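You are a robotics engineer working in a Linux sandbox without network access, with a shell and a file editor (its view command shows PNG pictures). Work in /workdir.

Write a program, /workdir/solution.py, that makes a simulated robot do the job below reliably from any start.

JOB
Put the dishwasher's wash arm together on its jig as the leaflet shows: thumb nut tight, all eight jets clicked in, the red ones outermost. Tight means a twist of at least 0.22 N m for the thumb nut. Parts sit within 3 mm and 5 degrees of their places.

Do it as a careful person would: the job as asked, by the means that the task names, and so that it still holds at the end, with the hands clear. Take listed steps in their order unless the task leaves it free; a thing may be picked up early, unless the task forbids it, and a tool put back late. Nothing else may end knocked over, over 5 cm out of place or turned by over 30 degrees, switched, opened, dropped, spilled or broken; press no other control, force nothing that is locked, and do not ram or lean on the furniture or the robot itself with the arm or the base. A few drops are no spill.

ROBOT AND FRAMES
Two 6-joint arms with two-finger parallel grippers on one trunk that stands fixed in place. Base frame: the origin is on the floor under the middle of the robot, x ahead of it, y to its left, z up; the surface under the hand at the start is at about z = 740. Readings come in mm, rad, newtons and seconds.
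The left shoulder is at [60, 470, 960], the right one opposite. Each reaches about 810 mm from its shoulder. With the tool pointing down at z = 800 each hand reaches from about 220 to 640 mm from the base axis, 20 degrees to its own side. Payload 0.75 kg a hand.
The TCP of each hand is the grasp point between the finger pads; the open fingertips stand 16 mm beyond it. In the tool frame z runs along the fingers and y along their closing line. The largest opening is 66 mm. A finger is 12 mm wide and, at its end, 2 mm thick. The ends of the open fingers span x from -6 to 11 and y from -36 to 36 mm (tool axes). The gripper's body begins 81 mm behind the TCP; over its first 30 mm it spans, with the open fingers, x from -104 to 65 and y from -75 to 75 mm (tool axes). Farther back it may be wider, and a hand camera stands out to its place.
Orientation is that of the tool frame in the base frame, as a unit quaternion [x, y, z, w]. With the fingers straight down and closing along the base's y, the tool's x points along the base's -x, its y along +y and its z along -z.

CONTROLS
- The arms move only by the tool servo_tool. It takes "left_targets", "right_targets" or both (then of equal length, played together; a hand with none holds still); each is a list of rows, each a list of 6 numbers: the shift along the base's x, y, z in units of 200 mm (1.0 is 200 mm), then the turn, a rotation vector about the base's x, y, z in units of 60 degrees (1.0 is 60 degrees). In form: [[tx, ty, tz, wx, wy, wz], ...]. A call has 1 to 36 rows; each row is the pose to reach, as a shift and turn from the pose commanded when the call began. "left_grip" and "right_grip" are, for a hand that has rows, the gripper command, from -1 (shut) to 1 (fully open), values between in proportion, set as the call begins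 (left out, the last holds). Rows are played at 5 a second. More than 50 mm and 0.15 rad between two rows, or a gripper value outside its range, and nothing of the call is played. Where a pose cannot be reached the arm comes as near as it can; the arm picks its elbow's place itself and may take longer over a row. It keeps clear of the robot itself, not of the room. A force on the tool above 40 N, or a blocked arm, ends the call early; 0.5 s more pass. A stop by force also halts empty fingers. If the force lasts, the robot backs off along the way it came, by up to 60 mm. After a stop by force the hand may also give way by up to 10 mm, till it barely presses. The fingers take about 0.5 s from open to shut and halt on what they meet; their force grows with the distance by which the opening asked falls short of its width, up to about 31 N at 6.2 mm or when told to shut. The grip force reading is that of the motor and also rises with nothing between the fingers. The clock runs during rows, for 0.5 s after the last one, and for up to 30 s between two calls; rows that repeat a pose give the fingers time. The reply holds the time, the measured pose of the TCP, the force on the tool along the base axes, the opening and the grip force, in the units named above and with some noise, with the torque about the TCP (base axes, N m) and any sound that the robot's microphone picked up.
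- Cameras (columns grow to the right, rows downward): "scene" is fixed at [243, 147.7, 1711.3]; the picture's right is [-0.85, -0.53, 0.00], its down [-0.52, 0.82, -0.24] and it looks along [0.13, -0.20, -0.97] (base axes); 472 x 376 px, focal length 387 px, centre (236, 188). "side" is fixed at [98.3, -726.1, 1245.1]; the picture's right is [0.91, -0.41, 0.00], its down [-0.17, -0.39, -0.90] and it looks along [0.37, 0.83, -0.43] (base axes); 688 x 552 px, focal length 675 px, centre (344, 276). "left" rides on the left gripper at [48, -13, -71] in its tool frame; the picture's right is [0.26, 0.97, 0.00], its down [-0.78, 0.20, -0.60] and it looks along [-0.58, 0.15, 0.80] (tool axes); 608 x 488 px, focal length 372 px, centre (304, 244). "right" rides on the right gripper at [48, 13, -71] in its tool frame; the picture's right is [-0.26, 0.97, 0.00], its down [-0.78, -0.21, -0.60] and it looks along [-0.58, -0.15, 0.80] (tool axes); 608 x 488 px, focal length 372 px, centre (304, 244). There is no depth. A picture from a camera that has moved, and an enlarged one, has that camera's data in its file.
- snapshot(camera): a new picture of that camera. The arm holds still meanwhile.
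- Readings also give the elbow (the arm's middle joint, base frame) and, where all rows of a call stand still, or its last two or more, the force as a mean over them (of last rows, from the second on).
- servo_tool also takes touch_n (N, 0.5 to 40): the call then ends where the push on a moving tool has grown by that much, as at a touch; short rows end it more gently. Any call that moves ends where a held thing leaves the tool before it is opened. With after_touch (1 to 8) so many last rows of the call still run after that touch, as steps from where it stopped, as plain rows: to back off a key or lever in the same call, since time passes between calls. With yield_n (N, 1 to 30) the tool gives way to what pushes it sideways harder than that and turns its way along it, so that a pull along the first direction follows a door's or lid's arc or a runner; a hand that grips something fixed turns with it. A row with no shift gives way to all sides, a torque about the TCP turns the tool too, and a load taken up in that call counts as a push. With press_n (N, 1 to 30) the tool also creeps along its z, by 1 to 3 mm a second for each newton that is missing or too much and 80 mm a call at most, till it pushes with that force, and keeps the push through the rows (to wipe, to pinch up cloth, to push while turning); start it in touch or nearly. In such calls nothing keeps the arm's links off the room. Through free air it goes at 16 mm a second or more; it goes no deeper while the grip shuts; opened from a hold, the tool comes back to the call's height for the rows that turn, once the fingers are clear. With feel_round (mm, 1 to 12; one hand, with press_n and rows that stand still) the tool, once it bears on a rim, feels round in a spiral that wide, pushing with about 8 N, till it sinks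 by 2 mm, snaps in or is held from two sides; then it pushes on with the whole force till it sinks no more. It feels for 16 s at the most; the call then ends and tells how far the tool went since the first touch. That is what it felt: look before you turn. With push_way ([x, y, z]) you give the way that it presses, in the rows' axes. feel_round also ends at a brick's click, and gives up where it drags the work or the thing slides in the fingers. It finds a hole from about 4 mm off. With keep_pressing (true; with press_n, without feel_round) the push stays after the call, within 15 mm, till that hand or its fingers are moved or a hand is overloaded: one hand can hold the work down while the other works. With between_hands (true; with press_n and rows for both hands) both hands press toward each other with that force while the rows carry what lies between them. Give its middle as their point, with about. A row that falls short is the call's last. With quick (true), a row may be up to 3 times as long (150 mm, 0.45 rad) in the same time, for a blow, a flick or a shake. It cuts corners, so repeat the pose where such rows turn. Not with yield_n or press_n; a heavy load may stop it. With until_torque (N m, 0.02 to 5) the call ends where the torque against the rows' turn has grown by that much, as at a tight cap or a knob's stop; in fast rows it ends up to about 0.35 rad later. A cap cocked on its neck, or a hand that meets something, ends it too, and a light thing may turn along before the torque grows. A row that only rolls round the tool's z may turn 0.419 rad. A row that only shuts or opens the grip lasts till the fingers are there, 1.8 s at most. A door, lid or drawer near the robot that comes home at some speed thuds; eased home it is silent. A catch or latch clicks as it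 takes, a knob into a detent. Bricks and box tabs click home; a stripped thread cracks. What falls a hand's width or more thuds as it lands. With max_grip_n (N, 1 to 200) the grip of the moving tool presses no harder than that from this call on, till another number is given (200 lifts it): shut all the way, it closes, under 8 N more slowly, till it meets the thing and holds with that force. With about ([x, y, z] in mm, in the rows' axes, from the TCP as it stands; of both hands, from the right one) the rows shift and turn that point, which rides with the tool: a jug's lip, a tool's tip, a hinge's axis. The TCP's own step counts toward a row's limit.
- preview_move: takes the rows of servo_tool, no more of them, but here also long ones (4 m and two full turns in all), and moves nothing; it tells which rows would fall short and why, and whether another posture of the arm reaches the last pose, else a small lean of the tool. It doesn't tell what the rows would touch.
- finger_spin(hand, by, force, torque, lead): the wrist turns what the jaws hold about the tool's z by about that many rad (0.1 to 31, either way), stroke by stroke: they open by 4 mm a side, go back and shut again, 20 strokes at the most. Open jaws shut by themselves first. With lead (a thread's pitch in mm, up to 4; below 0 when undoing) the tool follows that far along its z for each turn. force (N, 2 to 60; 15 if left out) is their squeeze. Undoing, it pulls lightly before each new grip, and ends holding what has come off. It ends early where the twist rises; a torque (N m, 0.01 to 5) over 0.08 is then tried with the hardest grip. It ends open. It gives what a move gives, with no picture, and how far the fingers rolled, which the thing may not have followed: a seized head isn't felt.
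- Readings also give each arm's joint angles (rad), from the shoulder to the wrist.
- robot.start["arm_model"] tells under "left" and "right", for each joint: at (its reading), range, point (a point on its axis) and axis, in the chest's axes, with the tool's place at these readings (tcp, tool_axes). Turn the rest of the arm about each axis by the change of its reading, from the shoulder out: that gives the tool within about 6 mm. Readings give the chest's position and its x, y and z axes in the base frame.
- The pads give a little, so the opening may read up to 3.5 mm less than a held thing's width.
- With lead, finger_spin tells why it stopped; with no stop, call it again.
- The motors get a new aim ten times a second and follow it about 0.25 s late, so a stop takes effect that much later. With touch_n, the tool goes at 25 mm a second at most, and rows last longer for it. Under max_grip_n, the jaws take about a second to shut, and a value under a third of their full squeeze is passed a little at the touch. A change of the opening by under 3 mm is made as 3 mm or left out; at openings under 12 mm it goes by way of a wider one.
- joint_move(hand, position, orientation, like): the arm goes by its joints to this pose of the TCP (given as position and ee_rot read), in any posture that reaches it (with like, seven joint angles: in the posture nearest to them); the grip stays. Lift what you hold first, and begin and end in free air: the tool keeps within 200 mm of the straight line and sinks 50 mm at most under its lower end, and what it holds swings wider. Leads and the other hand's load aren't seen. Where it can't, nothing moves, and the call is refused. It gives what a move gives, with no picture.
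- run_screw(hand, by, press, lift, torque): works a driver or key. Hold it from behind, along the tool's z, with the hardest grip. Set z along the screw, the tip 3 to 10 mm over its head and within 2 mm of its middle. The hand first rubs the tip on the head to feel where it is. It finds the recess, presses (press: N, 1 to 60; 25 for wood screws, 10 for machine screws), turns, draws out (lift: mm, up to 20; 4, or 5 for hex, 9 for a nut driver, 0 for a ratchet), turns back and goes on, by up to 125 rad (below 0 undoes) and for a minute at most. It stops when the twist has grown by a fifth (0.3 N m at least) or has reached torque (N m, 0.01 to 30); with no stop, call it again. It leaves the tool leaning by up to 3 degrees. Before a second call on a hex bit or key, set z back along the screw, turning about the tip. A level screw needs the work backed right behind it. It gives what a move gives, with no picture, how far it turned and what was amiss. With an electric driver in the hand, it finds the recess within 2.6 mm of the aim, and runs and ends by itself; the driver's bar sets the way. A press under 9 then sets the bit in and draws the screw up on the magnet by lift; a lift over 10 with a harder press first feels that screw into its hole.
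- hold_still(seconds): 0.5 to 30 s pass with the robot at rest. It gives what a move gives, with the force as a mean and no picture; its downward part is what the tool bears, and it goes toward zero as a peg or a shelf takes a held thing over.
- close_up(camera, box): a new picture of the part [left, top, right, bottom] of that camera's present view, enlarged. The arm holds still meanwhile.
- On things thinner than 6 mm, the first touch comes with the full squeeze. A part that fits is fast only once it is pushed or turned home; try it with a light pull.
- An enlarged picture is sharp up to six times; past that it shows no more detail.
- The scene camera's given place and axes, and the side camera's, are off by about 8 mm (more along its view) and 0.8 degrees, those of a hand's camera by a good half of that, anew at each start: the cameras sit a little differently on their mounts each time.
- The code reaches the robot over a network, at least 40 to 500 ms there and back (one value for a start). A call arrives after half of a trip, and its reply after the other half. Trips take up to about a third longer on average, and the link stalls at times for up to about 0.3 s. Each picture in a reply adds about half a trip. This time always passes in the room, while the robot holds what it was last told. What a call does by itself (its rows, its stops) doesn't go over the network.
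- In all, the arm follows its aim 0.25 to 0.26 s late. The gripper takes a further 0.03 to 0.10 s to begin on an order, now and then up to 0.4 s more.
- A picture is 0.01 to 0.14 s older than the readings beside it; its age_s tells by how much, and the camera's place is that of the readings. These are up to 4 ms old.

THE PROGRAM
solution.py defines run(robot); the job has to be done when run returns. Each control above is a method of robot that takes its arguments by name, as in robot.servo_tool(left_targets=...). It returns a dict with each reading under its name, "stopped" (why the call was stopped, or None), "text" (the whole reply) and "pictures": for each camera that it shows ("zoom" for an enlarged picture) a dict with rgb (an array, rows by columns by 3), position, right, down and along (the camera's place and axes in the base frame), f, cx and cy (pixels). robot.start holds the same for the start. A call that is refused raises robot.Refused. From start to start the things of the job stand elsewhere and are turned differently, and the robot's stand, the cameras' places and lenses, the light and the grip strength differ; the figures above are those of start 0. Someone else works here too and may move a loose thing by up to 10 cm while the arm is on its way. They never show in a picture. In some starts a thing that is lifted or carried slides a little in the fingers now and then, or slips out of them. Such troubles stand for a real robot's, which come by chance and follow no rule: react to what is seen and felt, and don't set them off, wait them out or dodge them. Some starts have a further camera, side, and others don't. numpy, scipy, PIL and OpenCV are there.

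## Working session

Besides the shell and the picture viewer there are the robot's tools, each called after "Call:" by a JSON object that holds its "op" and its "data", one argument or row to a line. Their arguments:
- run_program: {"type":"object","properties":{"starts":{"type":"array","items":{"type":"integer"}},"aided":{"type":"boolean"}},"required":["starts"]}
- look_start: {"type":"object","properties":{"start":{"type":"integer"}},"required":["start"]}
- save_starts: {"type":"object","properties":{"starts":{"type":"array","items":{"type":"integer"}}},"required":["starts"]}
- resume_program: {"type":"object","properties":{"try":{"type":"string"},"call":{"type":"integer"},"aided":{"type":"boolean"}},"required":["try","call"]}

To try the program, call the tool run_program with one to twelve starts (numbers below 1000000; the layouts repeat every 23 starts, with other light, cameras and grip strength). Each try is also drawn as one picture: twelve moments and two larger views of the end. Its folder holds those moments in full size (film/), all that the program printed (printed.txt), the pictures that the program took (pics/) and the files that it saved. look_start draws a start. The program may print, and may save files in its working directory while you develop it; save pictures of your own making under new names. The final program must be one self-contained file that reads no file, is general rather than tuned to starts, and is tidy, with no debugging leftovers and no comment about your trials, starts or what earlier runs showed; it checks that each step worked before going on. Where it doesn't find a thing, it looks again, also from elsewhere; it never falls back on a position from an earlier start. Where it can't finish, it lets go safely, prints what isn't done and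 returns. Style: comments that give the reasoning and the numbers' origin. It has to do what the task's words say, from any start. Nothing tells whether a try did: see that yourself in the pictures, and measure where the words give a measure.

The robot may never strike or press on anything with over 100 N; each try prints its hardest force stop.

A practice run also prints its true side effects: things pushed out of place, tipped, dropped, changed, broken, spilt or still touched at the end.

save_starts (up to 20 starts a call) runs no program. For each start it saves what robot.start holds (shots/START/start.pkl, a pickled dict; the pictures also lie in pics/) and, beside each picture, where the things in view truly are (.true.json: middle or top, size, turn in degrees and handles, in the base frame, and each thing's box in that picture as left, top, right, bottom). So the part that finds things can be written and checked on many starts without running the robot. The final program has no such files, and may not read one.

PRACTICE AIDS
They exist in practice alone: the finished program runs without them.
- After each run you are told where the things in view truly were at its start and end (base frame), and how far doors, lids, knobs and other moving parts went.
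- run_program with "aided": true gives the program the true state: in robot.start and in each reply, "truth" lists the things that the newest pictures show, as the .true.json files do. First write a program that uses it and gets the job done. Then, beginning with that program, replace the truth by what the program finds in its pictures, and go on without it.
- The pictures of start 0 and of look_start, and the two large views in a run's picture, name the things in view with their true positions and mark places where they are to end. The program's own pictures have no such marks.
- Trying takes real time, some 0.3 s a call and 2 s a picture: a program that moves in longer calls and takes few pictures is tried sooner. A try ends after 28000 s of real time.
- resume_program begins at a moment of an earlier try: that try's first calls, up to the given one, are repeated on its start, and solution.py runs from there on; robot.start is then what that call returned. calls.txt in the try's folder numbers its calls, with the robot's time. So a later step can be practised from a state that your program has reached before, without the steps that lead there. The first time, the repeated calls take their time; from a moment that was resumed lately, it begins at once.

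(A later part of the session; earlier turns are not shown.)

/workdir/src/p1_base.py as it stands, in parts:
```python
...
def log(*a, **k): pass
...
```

Call:
{"op": "run_program", "data": {
  "starts": [1,4,5,7,8,11,6,9]
}}

```text
start 1: the program ran to its end; ended at 1555 s after 829 calls; force stops 0; side effects: none; picture: runs/024_start1/film.png
truly, at the start (base frame, mm): bearing bush middle [292.0, 89.0, 758.0], turned 17.0 degrees; wash arm middle [584.0, 283.0, 755.0], turned -92.0 degrees; thrust ring middle [357.0, 127.0, 747.0], turned 19.0 degrees; thumb nut middle [298.0, -61.0, 750.0], turned -36.0 degrees; blue jet middle [369.0, -21.0, 750.0], turned 97.0 degrees; blue jet middle [376.0, 66.0, 750.0], turned 141.0 degrees; blue jet middle [482.0, 61.0, 756.0], turned 131.0 degrees; red jet middle [430.0, 319.0, 750.0], turned -33.0 degrees; blue jet middle [530.0, 326.0, 750.0], turned -157.0 degrees; blue jet middle [497.0, 405.0, 749.0], turned -92.0 degrees; blue jet middle [625.0, 42.0, 750.0], turned 25.0 degrees; red jet middle [441.0, -25.0, 750.0], turned 44.0 degrees; jet drainer middle [345.0, 260.0, 749.0], turned -90.0 degrees; scrap tray middle [385.0, 500.0, 756.0], turned -90.0 degrees; spray guard middle [475.0, 645.0, 872.0], turned -90.0 degrees; wash arm leaflet middle [795.0, 116.0, 873.0], turned -86.0 degrees
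truly, at the end (base frame, mm): bearing bush middle [470.0, 140.0, 788.0], turned 91.0 degrees; wash arm middle [470.0, 141.0, 793.0], turned -90.0 degrees; thrust ring middle [470.0, 140.0, 813.0], turned 64.0 degrees; thumb nut middle [470.0, 140.0, 828.0], turned -10.0 degrees; blue jet middle [470.0, 59.0, 802.0], turned -103.0 degrees; blue jet middle [469.0, 23.0, 802.0], turned 170.0 degrees; blue jet middle [470.0, 259.0, 802.0], turned 95.0 degrees; red jet middle [470.0, 295.0, 802.0], turned 82.0 degrees; blue jet middle [470.0, 95.0, 802.0], turned 169.0 degrees; blue jet middle [470.0, 187.0, 802.0], turned 169.0 degrees; blue jet middle [470.0, 223.0, 802.0], turned -12.0 degrees; red jet middle [469.0, -13.0, 802.0], turned -174.0 degrees; jet drainer middle [345.0, 260.0, 749.0], turned -90.0 degrees
open [] clock 1554.9

start 4: the program ran to its end; ended at 1006 s after 726 calls; force stops 0; side effects: none; picture: runs/024_start4/film.png
truly, at the start (base frame, mm): bearing bush middle [395.0, 184.0, 758.0], turned -131.0 degrees; wash arm middle [514.0, 50.0, 755.0], turned -93.0 degrees; thrust ring middle [340.0, -176.0, 747.0], turned -31.0 degrees; thumb nut middle [445.0, -290.0, 750.0], turned -117.0 degrees; blue jet middle [336.0, -122.0, 750.0], turned 11.0 degrees; blue jet middle [342.0, -70.0, 750.0], turned 91.0 degrees; blue jet middle [346.0, 14.0, 750.0], turned -15.0 degrees; red jet middle [505.0, -165.0, 750.0], turned 154.0 degrees; blue jet middle [389.0, -71.0, 756.0], turned 46.0 degrees; blue jet middle [294.0, -158.0, 750.0], turned -86.0 degrees; blue jet middle [451.0, 104.0, 750.0], turned 159.0 degrees; red jet middle [350.0, 78.0, 750.0], turned -83.0 degrees; jet drainer middle [295.0, 60.0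, 749.0], turned -90.0 degrees; scrap tray middle [335.0, 300.0, 756.0], turned -90.0 degrees; knurled nut middle [425.0, 445.0, 890.0], turned -90.0 degrees; spray guard middle [425.0, 445.0, 872.0], turned -90.0 degrees
truly, at the end (base frame, mm): bearing bush middle [420.0, -60.0, 788.0], turned -99.0 degrees; wash arm middle [420.0, -59.0, 793.0], turned -90.0 degrees; thrust ring middle [420.0, -60.0, 813.0], turned -136.0 degrees; thumb nut middle [420.0, -60.0, 828.0], turned 73.0 degrees; blue jet middle [336.0, -122.0, 750.0], turned 11.0 degrees; blue jet middle [342.0, -70.0, 750.0], turned 91.0 degrees; blue jet middle [419.0, -177.0, 802.0], turned 71.0 degrees; red jet middle [505.0, -165.0, 750.0], turned 154.0 degrees; blue jet middle [389.0, -71.0, 756.0], turned 53.0 degrees; blue jet middle [294.0, -158.0, 750.0], turned -86.0 degrees; blue jet middle [420.0, 59.0, 803.0], turned 75.0 degrees; red jet middle [350.0, 78.0, 750.0], turned -83.0 degrees; jet drainer middle [294.0, 60.0, 749.0], turned -90.0 degrees; scrap tray middle [335.0, 300.0, 756.0], turned -90.0 degrees
open ['click in a blue jet', 'click in a blue jet', 'click in a blue jet', 'click in a blue jet', 'click in a blue jet', 'click in a red jet', 'click in a red jet'] clock 1006.0

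start 5: the program ran to its end; ended at 1351 s after 908 calls; force stops 0; side effects: none; picture: runs/024_start5/film.png
truly, at the start (base frame, mm): bearing bush middle [534.0, -47.0, 758.0], turned 52.0 degrees; wash arm middle [595.0, 244.0, 755.0], turned -91.0 degrees; thrust ring middle [406.0, 9.0, 747.0], turned -154.0 degrees; thumb nut middle [375.0, -59.0, 750.0], turned -131.0 degrees; blue jet middle [402.0, 130.0, 750.0], turned 96.0 degrees; blue jet middle [467.0, 239.0, 750.0], turned -105.0 degrees; blue jet middle [332.0, 71.0, 750.0], turned 169.0 degrees; red jet middle [698.0, 128.0, 750.0], turned 52.0 degrees; blue jet middle [643.0, 330.0, 750.0], turned -68.0 degrees; blue jet middle [500.0, 306.0, 750.0], turned 76.0 degrees; blue jet middle [356.0, 141.0, 750.0], turned -178.0 degrees; red jet middle [513.0, 62.0, 756.0], turned -64.0 degrees; jet drainer middle [395.0, 260.0, 749.0], turned -90.0 degrees; scrap tray middle [435.0, 500.0, 756.0], turned -90.0 degrees; knurled nut middle [525.0, 645.0, 890.0], turned -90.0 degrees; spray guard middle [525.0, 645.0, 872.0], turned -90.0 degrees
truly, at the end (base frame, mm): bearing bush middle [520.0, 140.0, 788.0], turned 36.0 degrees; wash arm middle [519.0, 141.0, 793.0], turned -90.0 degrees; thrust ring middle [520.0, 140.0, 813.0], turned -139.0 degrees; thumb nut middle [520.0, 140.0, 828.0], turned -103.0 degrees; blue jet middle [519.0, 23.0, 802.0], turned -101.0 degrees; blue jet middle [519.0, 59.0, 802.0], turned -168.0 degrees; blue jet middle [519.0, 95.0, 802.0], turned -169.0 degrees; red jet middle [519.0, -13.0, 802.0], turned 153.0 degrees; blue jet middle [519.0, 223.0, 802.0], turned 101.0 degrees; blue jet middle [519.0, 259.0, 802.0], turned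 -138.0 degrees; blue jet middle [519.0, 187.0, 802.0], turned 107.0 degrees; red jet middle [519.0, 295.0, 802.0], turned 94.0 degrees
open [] clock 1350.5

start 7: the program ran to its end; ended at 257 s after 174 calls; force stops 0; side effects: none; picture: runs/024_start7/film.png
truly, at the start (base frame, mm): bearing bush middle [410.0, 51.0, 758.0], turned -32.0 degrees; wash arm middle [634.0, 233.0, 755.0], turned 99.0 degrees; thrust ring middle [349.0, 64.0, 747.0], turned -32.0 degrees; thumb nut middle [344.0, 0.0, 750.0], turned 63.0 degrees; blue jet middle [488.0, 86.0, 756.0], turned 130.0 degrees; blue jet middle [467.0, 6.0, 750.0], turned -146.0 degrees; blue jet middle [324.0, -146.0, 750.0], turned -64.0 degrees; red jet middle [510.0, 225.0, 750.0], turned 61.0 degrees; blue jet middle [454.0, 135.0, 750.0], turned 9.0 degrees; blue jet middle [519.0, -76.0, 750.0], turned -138.0 degrees; blue jet middle [552.0, 110.0, 756.0], turned 33.0 degrees; red jet middle [318.0, 250.0, 750.0], turned -69.0 degrees; jet drainer middle [395.0, 210.0, 749.0], turned -90.0 degrees; scrap tray middle [435.0, 450.0, 756.0], turned -90.0 degrees
truly, at the end (base frame, mm): bearing bush middle [410.0, 51.0, 758.0], turned -32.0 degrees; wash arm middle [634.0, 233.0, 755.0], turned 99.0 degrees; thrust ring middle [349.0, 64.0, 747.0], turned -32.0 degrees; thumb nut middle [344.0, 0.0, 750.0], turned 63.0 degrees; blue jet middle [488.0, 86.0, 756.0], turned 130.0 degrees; blue jet middle [467.0, 6.0, 750.0], turned -146.0 degrees; blue jet middle [324.0, -146.0, 750.0], turned -64.0 degrees; red jet middle [510.0, 225.0, 750.0], turned 61.0 degrees; blue jet middle [454.0, 135.0, 750.0], turned 9.0 degrees; blue jet middle [519.0, -76.0,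 750.0], turned -138.0 degrees; blue jet middle [552.0, 110.0, 756.0], turned 33.0 degrees; red jet middle [318.0, 250.0, 750.0], turned -69.0 degrees
open ['make room', 'put the bush on', 'put the wash arm on', 'make room', 'put the thrust ring on', 'put the thumb nut on', 'tighten the thumb nut', 'click in a blue jet', 'click in a blue jet', 'click in a blue jet', 'click in a blue jet', 'click in a blue jet', 'click in a blue jet', 'click in a red jet', 'click in a red jet'] clock 256.8

start 8: the program ran to its end; ended at 1468 s after 1124 calls; force stops 1, the hardest at 40 N; side effects: none; picture: runs/024_start8/film.png
truly, at the start (base frame, mm): bearing bush middle [364.0, -162.0, 758.0], turned -150.0 degrees; wash arm middle [630.0, -36.0, 755.0], turned 93.0 degrees; thrust ring middle [524.0, -227.0, 747.0], turned 138.0 degrees; thumb nut middle [344.0, -231.0, 750.0], turned 77.0 degrees; blue jet middle [339.0, -52.0, 750.0], turned -54.0 degrees; blue jet middle [449.0, -60.0, 750.0], turned -85.0 degrees; blue jet middle [313.0, 260.0, 754.0], turned 129.0 degrees; red jet middle [569.0, -160.0, 750.0], turned 90.0 degrees; blue jet middle [429.0, -197.0, 750.0], turned 47.0 degrees; blue jet middle [403.0, -27.0, 750.0], turned -158.0 degrees; blue jet middle [464.0, 179.0, 750.0], turned -75.0 degrees; red jet middle [541.0, 222.0, 750.0], turned 37.0 degrees; jet drainer middle [395.0, 110.0, 749.0], turned -90.0 degrees; scrap tray middle [435.0, 350.0, 756.0], turned -90.0 degrees
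truly, at the end (base frame, mm): bearing bush middle [520.0, -9.0, 788.0], turned 126.0 degrees; wash arm middle [520.0, -9.0, 793.0], turned 90.0 degrees; thrust ring middle [520.0, -10.0, 813.0], turned 66.0 degrees; thumb nut middle [520.0, -10.0, 828.0], turned -15.0 degrees; blue jet middle [519.0, -127.0, 803.0], turned -45.0 degrees; blue jet middle [449.0, -60.0, 750.0], turned -85.0 degrees; blue jet middle [313.0, 260.0, 754.0], turned 129.0 degrees; red jet middle [569.0, -160.0, 750.0], turned 90.0 degrees; blue jet middle [429.0, -197.0, 750.0], turned 47.0 degrees; blue jet middle [403.0, -27.0, 750.0], turned -158.0 degrees; blue jet middle [464.0, 179.0, 750.0], turned -75.0 degrees; red jet middle [541.0, 222.0, 750.0], turned 37.0 degrees
open ['click in a blue jet', 'click in a blue jet', 'click in a blue jet', 'click in a blue jet', 'click in a blue jet', 'click in a blue jet', 'click in a red jet', 'click in a red jet'] clock 1468.4

start 11: the program ran to its end; ended at 1773 s after 980 calls; force stops 0; side effects: none; picture: runs/024_start11/film.png
truly, at the start (base frame, mm): bearing bush middle [340.0, -284.0, 758.0], turned 113.0 degrees; wash arm middle [606.0, -61.0, 755.0], turned -87.0 degrees; thrust ring middle [374.0, -205.0, 747.0], turned 148.0 degrees; thumb nut middle [513.0, -228.0, 750.0], turned 160.0 degrees; blue jet middle [461.0, 111.0, 750.0], turned 132.0 degrees; blue jet middle [329.0, -68.0, 750.0], turned 165.0 degrees; blue jet middle [302.0, 209.0, 749.0], turned 128.0 degrees; red jet middle [336.0, -116.0, 750.0], turned 101.0 degrees; blue jet middle [471.0, -19.0, 756.0], turned -116.0 degrees; blue jet middle [422.0, 19.0, 750.0], turned 131.0 degrees; blue jet middle [486.0, 94.0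, 750.0], turned -95.0 degrees; red jet middle [532.0, 21.0, 750.0], turned 151.0 degrees; jet drainer middle [345.0, 60.0, 749.0], turned -90.0 degrees; scrap tray middle [385.0, 300.0, 756.0], turned -90.0 degrees; knurled nut middle [475.0, 445.0, 890.0], turned -90.0 degrees; spray guard middle [475.0, 445.0, 872.0], turned -90.0 degrees
truly, at the end (base frame, mm): bearing bush middle [470.0, -60.0, 788.0], turned -49.0 degrees; wash arm middle [470.0, -61.0, 793.0], turned -90.0 degrees; thrust ring middle [470.0, -60.0, 813.0], turned 48.0 degrees; thumb nut middle [470.0, -60.0, 828.0], turned -128.0 degrees; blue jet middle [470.0, -107.0, 802.0], turned -33.0 degrees; blue jet middle [470.0, -179.0, 802.0], turned -78.0 degrees; blue jet middle [469.0, -15.0, 802.0], turned -112.0 degrees; red jet middle [470.0, -215.0, 802.0], turned -89.0 degrees; blue jet middle [469.0, 21.0, 802.0], turned -163.0 degrees; blue jet middle [470.0, -143.0, 802.0], turned -102.0 degrees; blue jet middle [469.0, 57.0, 802.0], turned 124.0 degrees; red jet middle [469.0, 93.0, 802.0], turned -169.0 degrees; jet drainer middle [345.0, 60.0, 749.0], turned -90.0 degrees
open [] clock 1772.6

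start 6: the program ran to its end; ended at 2901 s after 1617 calls; force stops 4, the hardest at 50 N; side effects: none; picture: runs/024_start6/film.png
truly, at the start (base frame, mm): bearing bush middle [396.0, 49.0, 758.0], turned 75.0 degrees; wash arm middle [624.0, 126.0, 755.0], turned -93.0 degrees; thrust ring middle [480.0, -146.0, 747.0], turned -51.0 degrees; thumb nut middle [516.0, -82.0, 750.0], turned 173.0 degrees; blue jet middle [482.0, 217.0, 750.0], turned -109.0 degrees; blue jet middle [307.0, 209.0, 748.0], turned 64.0 degrees; blue jet middle [424.0, -121.0, 750.0], turned -37.0 degrees; red jet middle [540.0, 130.0, 756.0], turned 71.0 degrees; blue jet middle [700.0, 185.0, 748.0], turned 138.0 degrees; blue jet middle [424.0, -21.0, 750.0], turned 112.0 degrees; blue jet middle [465.0, 247.0, 750.0], turned -63.0 degrees; red jet middle [368.0, -50.0, 750.0], turned 78.0 degrees; jet drainer middle [394.0, 177.0, 749.0], turned -90.0 degrees; scrap tray middle [435.0, 450.0, 756.0], turned -90.0 degrees
truly, at the end (base frame, mm): bearing bush middle [520.0, 90.0, 788.0], turned 92.0 degrees; wash arm middle [520.0, 90.0, 793.0], turned -90.0 degrees; thrust ring middle [520.0, 90.0, 813.0], turned 16.0 degrees; thumb nut middle [520.0, 90.0, 828.0], turned 80.0 degrees; blue jet middle [520.0, 136.0, 802.0], turned 102.0 degrees; blue jet middle [519.0, -28.0, 802.0], turned -105.0 degrees; blue jet middle [318.0, -40.0, 756.0], turned -53.0 degrees; red jet middle [495.0, 306.0, 750.0], turned -31.0 degrees; blue jet middle [519.0, 8.0, 802.0], turned -176.0 degrees; blue jet middle [520.0, 172.0, 802.0], turned -150.0 degrees; blue jet middle [520.0, 208.0, 802.0], turned 63.0 degrees; red jet middle [368.0, -50.0, 750.0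], turned 78.0 degrees
open ['click in a blue jet', 'click in a red jet', 'click in a red jet'] clock 2900.8

start 9: the program ran to its end; ended at 2101 s after 1270 calls; force stops 0; side effects: none; picture: runs/024_start9/film.png
truly, at the start (base frame, mm): bearing bush middle [497.0, 156.0, 758.0], turned 47.0 degrees; wash arm middle [580.0, 15.0, 755.0], turned 93.0 degrees; thrust ring middle [303.0, -141.0, 747.0], turned -34.0 degrees; thumb nut middle [380.0, -113.0, 750.0], turned 160.0 degrees; blue jet middle [413.0, 18.0, 750.0], turned 171.0 degrees; blue jet middle [498.0, 230.0, 750.0], turned -48.0 degrees; blue jet middle [291.0, -55.0, 750.0], turned 79.0 degrees; red jet middle [287.0, 135.0, 750.0], turned -19.0 degrees; blue jet middle [362.0, 260.0, 748.0], turned 131.0 degrees; blue jet middle [420.0, -209.0, 750.0], turned 163.0 degrees; blue jet middle [300.0, 228.0, 750.0], turned 162.0 degrees; red jet middle [500.0, 12.0, 756.0], turned 92.0 degrees; jet drainer middle [345.0, 110.0, 749.0], turned -90.0 degrees; scrap tray middle [385.0, 350.0, 756.0], turned -90.0 degrees
truly, at the end (base frame, mm): bearing bush middle [470.0, -9.0, 788.0], turned 105.0 degrees; wash arm middle [470.0, -9.0, 793.0], turned 90.0 degrees; thrust ring middle [470.0, -10.0, 813.0], turned -153.0 degrees; thumb nut middle [470.0, -10.0, 828.0], turned 100.0 degrees; blue jet middle [413.0, 18.0, 750.0], turned 171.0 degrees; blue jet middle [498.0, 230.0, 750.0], turned -48.0 degrees; blue jet middle [291.0, -55.0, 750.0], turned 79.0 degrees; red jet middle [287.0, 135.0, 750.0], turned -19.0 degrees; blue jet middle [362.0, 260.0, 748.0], turned 131.0 degrees; blue jet middle [470.0, -127.0, 802.0], turned -71.0 degrees; blue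 jet middle [300.0, 228.0, 750.0], turned 162.0 degrees; red jet middle [445.0, 207.0, 750.0], turned -32.0 degrees
open ['click in a blue jet', 'click in a blue jet', 'click in a blue jet', 'click in a blue jet', 'click in a blue jet', 'click in a blue jet', 'click in a red jet', 'click in a red jet'] clock 2100.9
```

```bash
cd /workdir; cat > dev/T <<'E'
#!/bin/bash
# only troubles
for r in "$@"; do for d in /workdir/runs/$r*; do echo "== $d $(grep -c detour $d/log.txt) detours, $(grep -c 'heard: snap' $d/log.txt) snaps"; grep -n -E 'TROUBLE|CRASH|Error|TEXT' $d/log.txt | grep -v 'heard: snap$\|torque grew' | sed 's/:.*\(TEXT servo_tool\|TROUBLE\)//; s/  */ /g; s/hand out of reach, approached as far as the arm can/OOR/; s/(1 is at the shoulder)//; s/click in a/>/; s/; the commanded.*//' | cut -c1-120 | uniq -f1 -c | sed 's/^ *1 //; s/^ *//'; done; done
E
dev/T 024
```

```text
== /workdir/runs/024_start1 7 detours, 8 snaps
151 put the wash arm on the wash arm is stuck over its place 
363 > blue jet a blue jet isn't where it was 
== /workdir/runs/024_start11 13 detours, 8 snaps
15 make room the blue jet isn't where it was 
41 make room the red jet can't be taken as it lies 
260 right OOR: row 7 (row 7: the arm is stretched; short by 2.0 mm and 0.122 rad)
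296 right OOR: row 6 (row 6: joint 2 at its end ; short by 0.0 mm and 0.035 rad)
304 right OOR: row 6 (row 6: joint 2 at its end ; short by 0.0 mm and 0.105 rad)
2 313 right OOR: row 7 (row 7: joint 2 at its end ; short by 0.0 mm and 0.017 rad)
364 > blue jet the blue jet can't be taken as it lies 
633 > blue jet the blue jet has shifted too far in the fingers 
650 > blue jet the blue jet can't be taken as it lies 
== /workdir/runs/024_start4 2 detours, 1 snaps
348 > blue jet the left hand lands on something 
350 > blue jet the blue jet isn't in its place 
378 > blue jet the left hand lands on something 
380 > blue jet the blue jet isn't in its place 
2 407 > blue jet the left hand lands on something 
435 > blue jet the blue jet isn't in its place 
463 > blue jet the left hand lands on something 
465 > blue jet the blue jet isn't in its place 
2 491 > blue jet the left hand lands on something 
520 > blue jet the blue jet isn't in its place 
545 > blue jet the left hand lands on something 
547 > blue jet the blue jet isn't in its place 
== /workdir/runs/024_start5 7 detours, 8 snaps
74 make room the red jet has shifted too far in the fingers 
167 put the wash arm on the wash arm is stuck over its place 
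670 stopped in row 6 (left hand): the arm was blocked (hand on something outside)
671 > red jet the left arm was stopped in row 6 (left hand): the arm was blocked (hand on something outside)
676 stopped in row 1 (left hand): the held thing left the tool
== /workdir/runs/024_start6 5 detours, 5 snaps
3 137 put the wash arm on the wash arm is stuck over its place 
271 stopped in row 8 (right hand): the held thing left the tool
272 put the thumb nut on the right arm was stopped in row 8 (right hand): the held thing left the tool
309 stopped in row 18 (left hand): the force on the tool passed its limit at 50 N (the readings are from after the stop)
310 tighten the thumb nut the left arm was stopped in row 18 (left hand): the force on the tool passed its limit at 50 N
315 stopped in row 19 (left hand): the force on the tool passed its limit at 48 N (the readings are from after the stop)
316 tighten the thumb nut the left arm was stopped in row 19 (left hand): the force on the tool passed its limit at 48 N
336 stopped in row 3 (left hand): the held thing left the tool
338 left OOR: row 3 (row 3: joint 2 at its end ; short by 2.0 mm and 0.122 rad)
353 left OOR: row 19 (row 19: joint 2 at its end ; short by 1.0 mm and 0.122 rad)
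354 left OOR: row 2 (row 2: joint 2 at its end ; short by 1.0 mm and 0.122 rad)
359 stopped in row 1 (left hand): the force on the tool passed its limit at 49 N (the readings are from after the stop)
360 tighten the thumb nut the left arm was stopped in row 1 (left hand): the force on the tool passed its limit at 49 N 
387 stopped in row 1 (left hand): the held thing left the tool
390 left OOR: row 1 (row 1: joint 2 at its end ; short by 11.0 mm and 0.0 rad)
433 left OOR: row 4 (row 4: joint 2 at its end ; short by 0.0 mm and 0.105 rad) | stopped in row 4 (left hand): the forc
435 left OOR: row 2 (row 2: joint 2 at its end ; short by 2.0 mm and 0.122 rad)
470 heard: thud | stopped in row 9 (right hand): the held thing left the tool
471 > blue jet the right arm was stopped in row 9 (right hand): the held thing left the tool
674 left OOR: row 6 (row 6: joint 2 at its end ; short by 3.0 mm and 0.017 rad)
8 779 > blue jet no loose blue jet is in sight 
== /workdir/runs/024_start7 0 detours, 0 snaps
8 2 make room the left fingers aren't seen clearly 
== /workdir/runs/024_start8 0 detours, 0 snaps
2 6 make room the right fingers aren't seen clearly 
27 put the bush on the bush isn't in the fingers 
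47 put the bush on the right hand lands on something 
72 stopped in row 1 (right hand): the force on the tool passed its limit at 40 N (the readings are from after the stop)
75 put the bush on the bush isn't seen in the fingers 
13 191 put the thrust ring on the right hand lands on something 
727 > blue jet the right hand lands on something 
729 > blue jet the blue jet isn't in its place 
748 > blue jet the right hand lands on something 
750 > blue jet the blue jet isn't in its place 
768 > blue jet the right hand lands on something 
773 > blue jet the blue jet isn't in its place 
792 > blue jet the right hand lands on something 
794 > blue jet the blue jet isn't in its place 
811 > blue jet the right hand lands on something 
813 > blue jet the blue jet isn't in its place 
2 832 > blue jet the right hand lands on something 
852 > blue jet the blue jet isn't in its place 
== /workdir/runs/024_start9 2 detours, 1 snaps
2 40 put the bush on the bush isn't where it was 
85 left OOR: row 13 (row 13: joint 2 at its end ; short by 6.0 mm and 0.14 rad)
21 149 put the thrust ring on the right hand lands on something 
620 right OOR: row 2 (row 2: the arm is stretched; short by 3.0 mm and 0.07 rad)
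868 > blue jet the right hand lands on something 
870 > blue jet the blue jet isn't in its place 
888 > blue jet the right hand lands on something 
890 > blue jet the blue jet isn't in its place 
2 908 > blue jet the right hand lands on something 
928 > blue jet the blue jet isn't in its place 
946 > blue jet the right hand lands on something 
948 > blue jet the blue jet isn't in its place 
2 966 > blue jet the right hand lands on something 
984 > blue jet the blue jet isn't in its place 
1002 > blue jet the right hand lands on something 
1004 > blue jet the blue jet isn't in its place 
```

```bash
cd /workdir; dev/L 024_start4 308 350 | grep -v 'look\|lower' | sed 's/lead.*//' | cut -c1-110; dev/L 024_start9 128 150 | grep -v 'look' | cut -c1-130
```

```text
 659 press off [-0.62 0.49 3.11] tilt 0.1 F [-2. 1. 0.9] M [-0.01 0.04 -0.06] 
 661 press off [-0.46 0.43 1.08] tilt 0.1 F [-1.5 0.3 1.2] M [-0.02 0.07 -0.11] 
 663 press off [-0.45 0.32 0.37] tilt 0.1 F [-2.6 3.1 4.1] M [-0.03 0.03 -0.1] 
 665 press off [0.03 -0.1 0.26] tilt 0.2 F [-3.3 3.3 11.2] M [-0.07 -0.01 0.08] 
 667 press off [0.09 -0.07 0.28] tilt 0.2 F [-1. -0.7 15.7] M [-0.23 0. -0.02] 
 670 press off [0.12 -0.08 0.28] tilt 0.1 F [0.2 0.6 22.9] M [-0.2 0.03 0.] 
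 672 eased off [-0.03 -0.15 0.39] tilt 0.3 F [-1.4 0.6 5.4] M [-0.02 -0.09 0.07] 
 679 #057 in place blue jet 0.68 [-0.26 -0.15 -0.63] 0.03
 681 #058 in place blue jet 0.85 [-0.07 -0.07 -0.51] 0.39
 682 r [2.67 -4.54 -13.73] [2.2 -1.4 -1.9] [-2. -37. 24. -17. -24. 8.] [1. -1. 1. -1. -1. 1.]
 682 r [0.6 -3.42 -14.1] [0.5 0.2 -0.6] [-6. -17. 23. -27. -24. 18.] [-1. 0.29 1. -1. -1. 1.]
 683 r [0.36 -1.6 -15.09] [0.6 0.9 0.2] [-6. -6. 23. -31. -25. 18.] [-1. 0.95 1. -1. -1. 1.]
 683 r [-1.88 0.83 -16.44] [0.1 -0.3 0.9] [-6. 4. 22. -17. -20. 6.] [-1. 1. 1. -1. -1. 1.]
 684 r [-0.6 -0.16 -9.39] [-1.3 0.9 1.2] [-7. 0. 23. -17. -20. 8.] [-1. 1. 1. -1. -1. 1.]
 684 r [0.18 -0.45 -5.65] [0.5 0.1 1.3] [-7. 4. 22. -22. -22. 12.] [-1. 1. 1. -1. -1. 1.]
 685 r [-0.12 0.16 -3.62] [0.1 0.1 2.7] [-6. 9. 21. -20. -20. 13.] [-1. 1. 1. -1. -1. 1.]
 687 r [-0.47 0.71 -3.47] [-1.5 1. 5.1] [-6. 13. 21. -15. -21. 10.] [-1. 1. 1. -1. -1. 1.]
 689 r [-0.97 0.8 -3.38] [-1.3 0.5 7.6] [-6. 17. 20. -11. -18. 7.] [-1. 1. 1. -1. -1. 1.]
 692 r [0.51 -0.7 -3.66] [2.5 -1.2 -0.3] [-5. -31. 20. -12. -9. 8.] [-1. -1. 1. 1. 1. -1.]
 693 r [0.51 -0.1 -4.5] [1.3 -0.6 0.6] [-1. -7. 19. -21. -10. 13.] [1. 0.52 1. -1. 1. 1.]
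 694 r [0.75 1.07 -5.7] [0. 0.5 1.5] [-0. 5. 19. -19. -14. 7.] [1. 1. 1. -1. 1. 1.]
 695 r [1.25 0.87 -3.67] [-1.4 1. 3.6] [1. 10. 18. -22. -20. 10.] [1. 1. 1. -1. -1. 1.]
 697 r [0.89 1.24 -3.42] [-2.6 1.4 6.] [1. 13. 19. -18. -24. 14.] [1. 1. 1. -1. -1. 1.]
 698 r [-0.33 1.23 -3.22] [-1.9 1.2 6.8] [0. 15. 20. -8. -27. 10.] [1. 1. 1. -1. -1. 1.]
 702 r [-1.12 -1.09 -3.73] [1.5 -2. -0.2] [1. -32. 19. -13. -6. 12.] [1. -1. 1. 1. 1. -1.]
 703 r [-0.97 -0.9 -4.51] [0.3 -0.9 -0.1] [-1. -8. 19. -22. -8. 15.] [1. 0.5 1. -1. 1. 1.]
 703 r [-1.19 0.22 -5.6] [0.7 -0.1 1.5] [-4. 4. 17. -12. -8. 7.] [-1. 1. 1. -1. 1. 1.]
 704 r [-0.42 -0.16 -3.6] [-1.4 0.8 3.] [-5. 9. 17. -18. -12. 9.] [-1. 1. 1. -1. 1. 1.]
 706 r [-0.32 0.14 -3.46] [-1.2 0.7 4.1] [-5. 14. 18. -20. -16. 9.] [-1. 1. 1. -1. -1. 1.]
 708 r [-0.4 1.09 -3.15] [-1.6 2.2 7.9] [-5. 16. 19. -14. -18. 11.] [-1. 1. 1. -1. -1. 1.]
 710 TROUBLE click in a blue jet the left hand lands on something 
 713 #059 in place blue jet 0.55 None None
 713 TROUBLE click in a blue jet the blue jet isn't in its place 
 313 eased off [-0.56 0.94 -1.29] tilt 0.5 F [-0.8 0.9 3.2] M [-0.07 -0.1 0.03] lead [9. 32. -1. -9. -10. 7.]
 322 #031 in place wash arm 0.91 [0.06 1.05 -0.41] 0.96
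 322 CHECKPOINT DONE put the wash arm on call 201 clock 365.40
 324 CHECKPOINT DONE make room call 201 clock 365.40
 325 plan thrust ring [302. -126. 741.] r[2.0: 0.7 l15 g14 > 1.1 l15 g14]
 335 locate thrust ring 0.65 126 [('thumb nut', np.float64(0.19), 31)]
 337 close 0.77 172
 338 r [-0.06 0.76 -13.11] [0. 0.5 1.9] [-0. 13. 5. 12. -20. -6.] [1. 1. 1. 1. -1. -1.]
 339 r [0.15 1.04 -8.17] [0.9 0.2 0.4] [0. 14. 4. 13. -22. -6.] [1. 1. 1. 1. -1. -1.]
 340 r [0.28 0.03 -4.81] [-1.2 -2.5 7.6] [-1. 19. -3. 15. -23. -8.] [1. 1. -1. 1. -1. -1.]
 341 r [1.21 0.13 -10.6] [0.1 0.2 -2.4] [-3. -24. -2. 12. -14. -9.] [1. -1. -1. -1. 1. -1.]
 341 r [-0.2 -0.92 -10.67] [0. -0.6 0.6] [-7. 4. -1. 18. -23. -12.] [-1. 0.76 -1. 1. -1. -1.]
 342 r [-1.65 -1.81 -9.63] [-0.1 -1.1 1.6] [-7. 16. -1. 19. -20. -12.] [-1. 1. -1. 1. -1. -1.]
 343 r [-1.4 -1.04 -5.22] [-0.6 -0.2 1.9] [-5. 17. -1. 14. -20. -9.] [-1. 1. -1. 1. -1. -1.]
 343 r [-1.79 -1.33 -4.83] [-0.1 -1.8 10.] [-1. 26. -1. 12. -21. -10.] [1. 1. -1. 1. -1. -1.]
 345 r [-1.14 -0.51 -7.91] [1.4 1.7 -3.2] [-5. -21. -2. 17. -4. -10.] [1. -1. -1. -1. 1. -1.]
 345 r [-1.19 -1.03 -8.12] [1.3 1.5 -0.4] [-7. 8. -3. 18. -11. -15.] [-1. 0.81 -1. 1. -1. -1.]
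 346 r [-1.07 -1. -7.75] [0. -1.1 1.4] [-6. 21. -5. 18. -15. -16.] [-1. 1. -1. 1. -1. -1.]
 346 r [-0.34 -0.83 -4.84] [-1.3 -2.5 8.8] [-4. 27. -8. 8. -16. -8.] [-1. 1. -1. 1. -1. -1.]
 348 TROUBLE put the thrust ring on the right hand lands on something 
 348 plan thrust ring [302. -127. 741.] r[1.9: 0.7 l14 g14 > 1.0 l15 g14]
```

```bash
cd /workdir; wc -l src/*.py
```

```text
    85 src/p1_base.py
   202 src/p2_shapes.py
   189 src/p3_vision.py
   386 src/p4_arm.py
   212 src/p5_survey.py
   169 src/p6_bench.py
   227 src/p7_plan.py
   181 src/p8_moves.py
   363 src/p9_job.py
  2014 total
```

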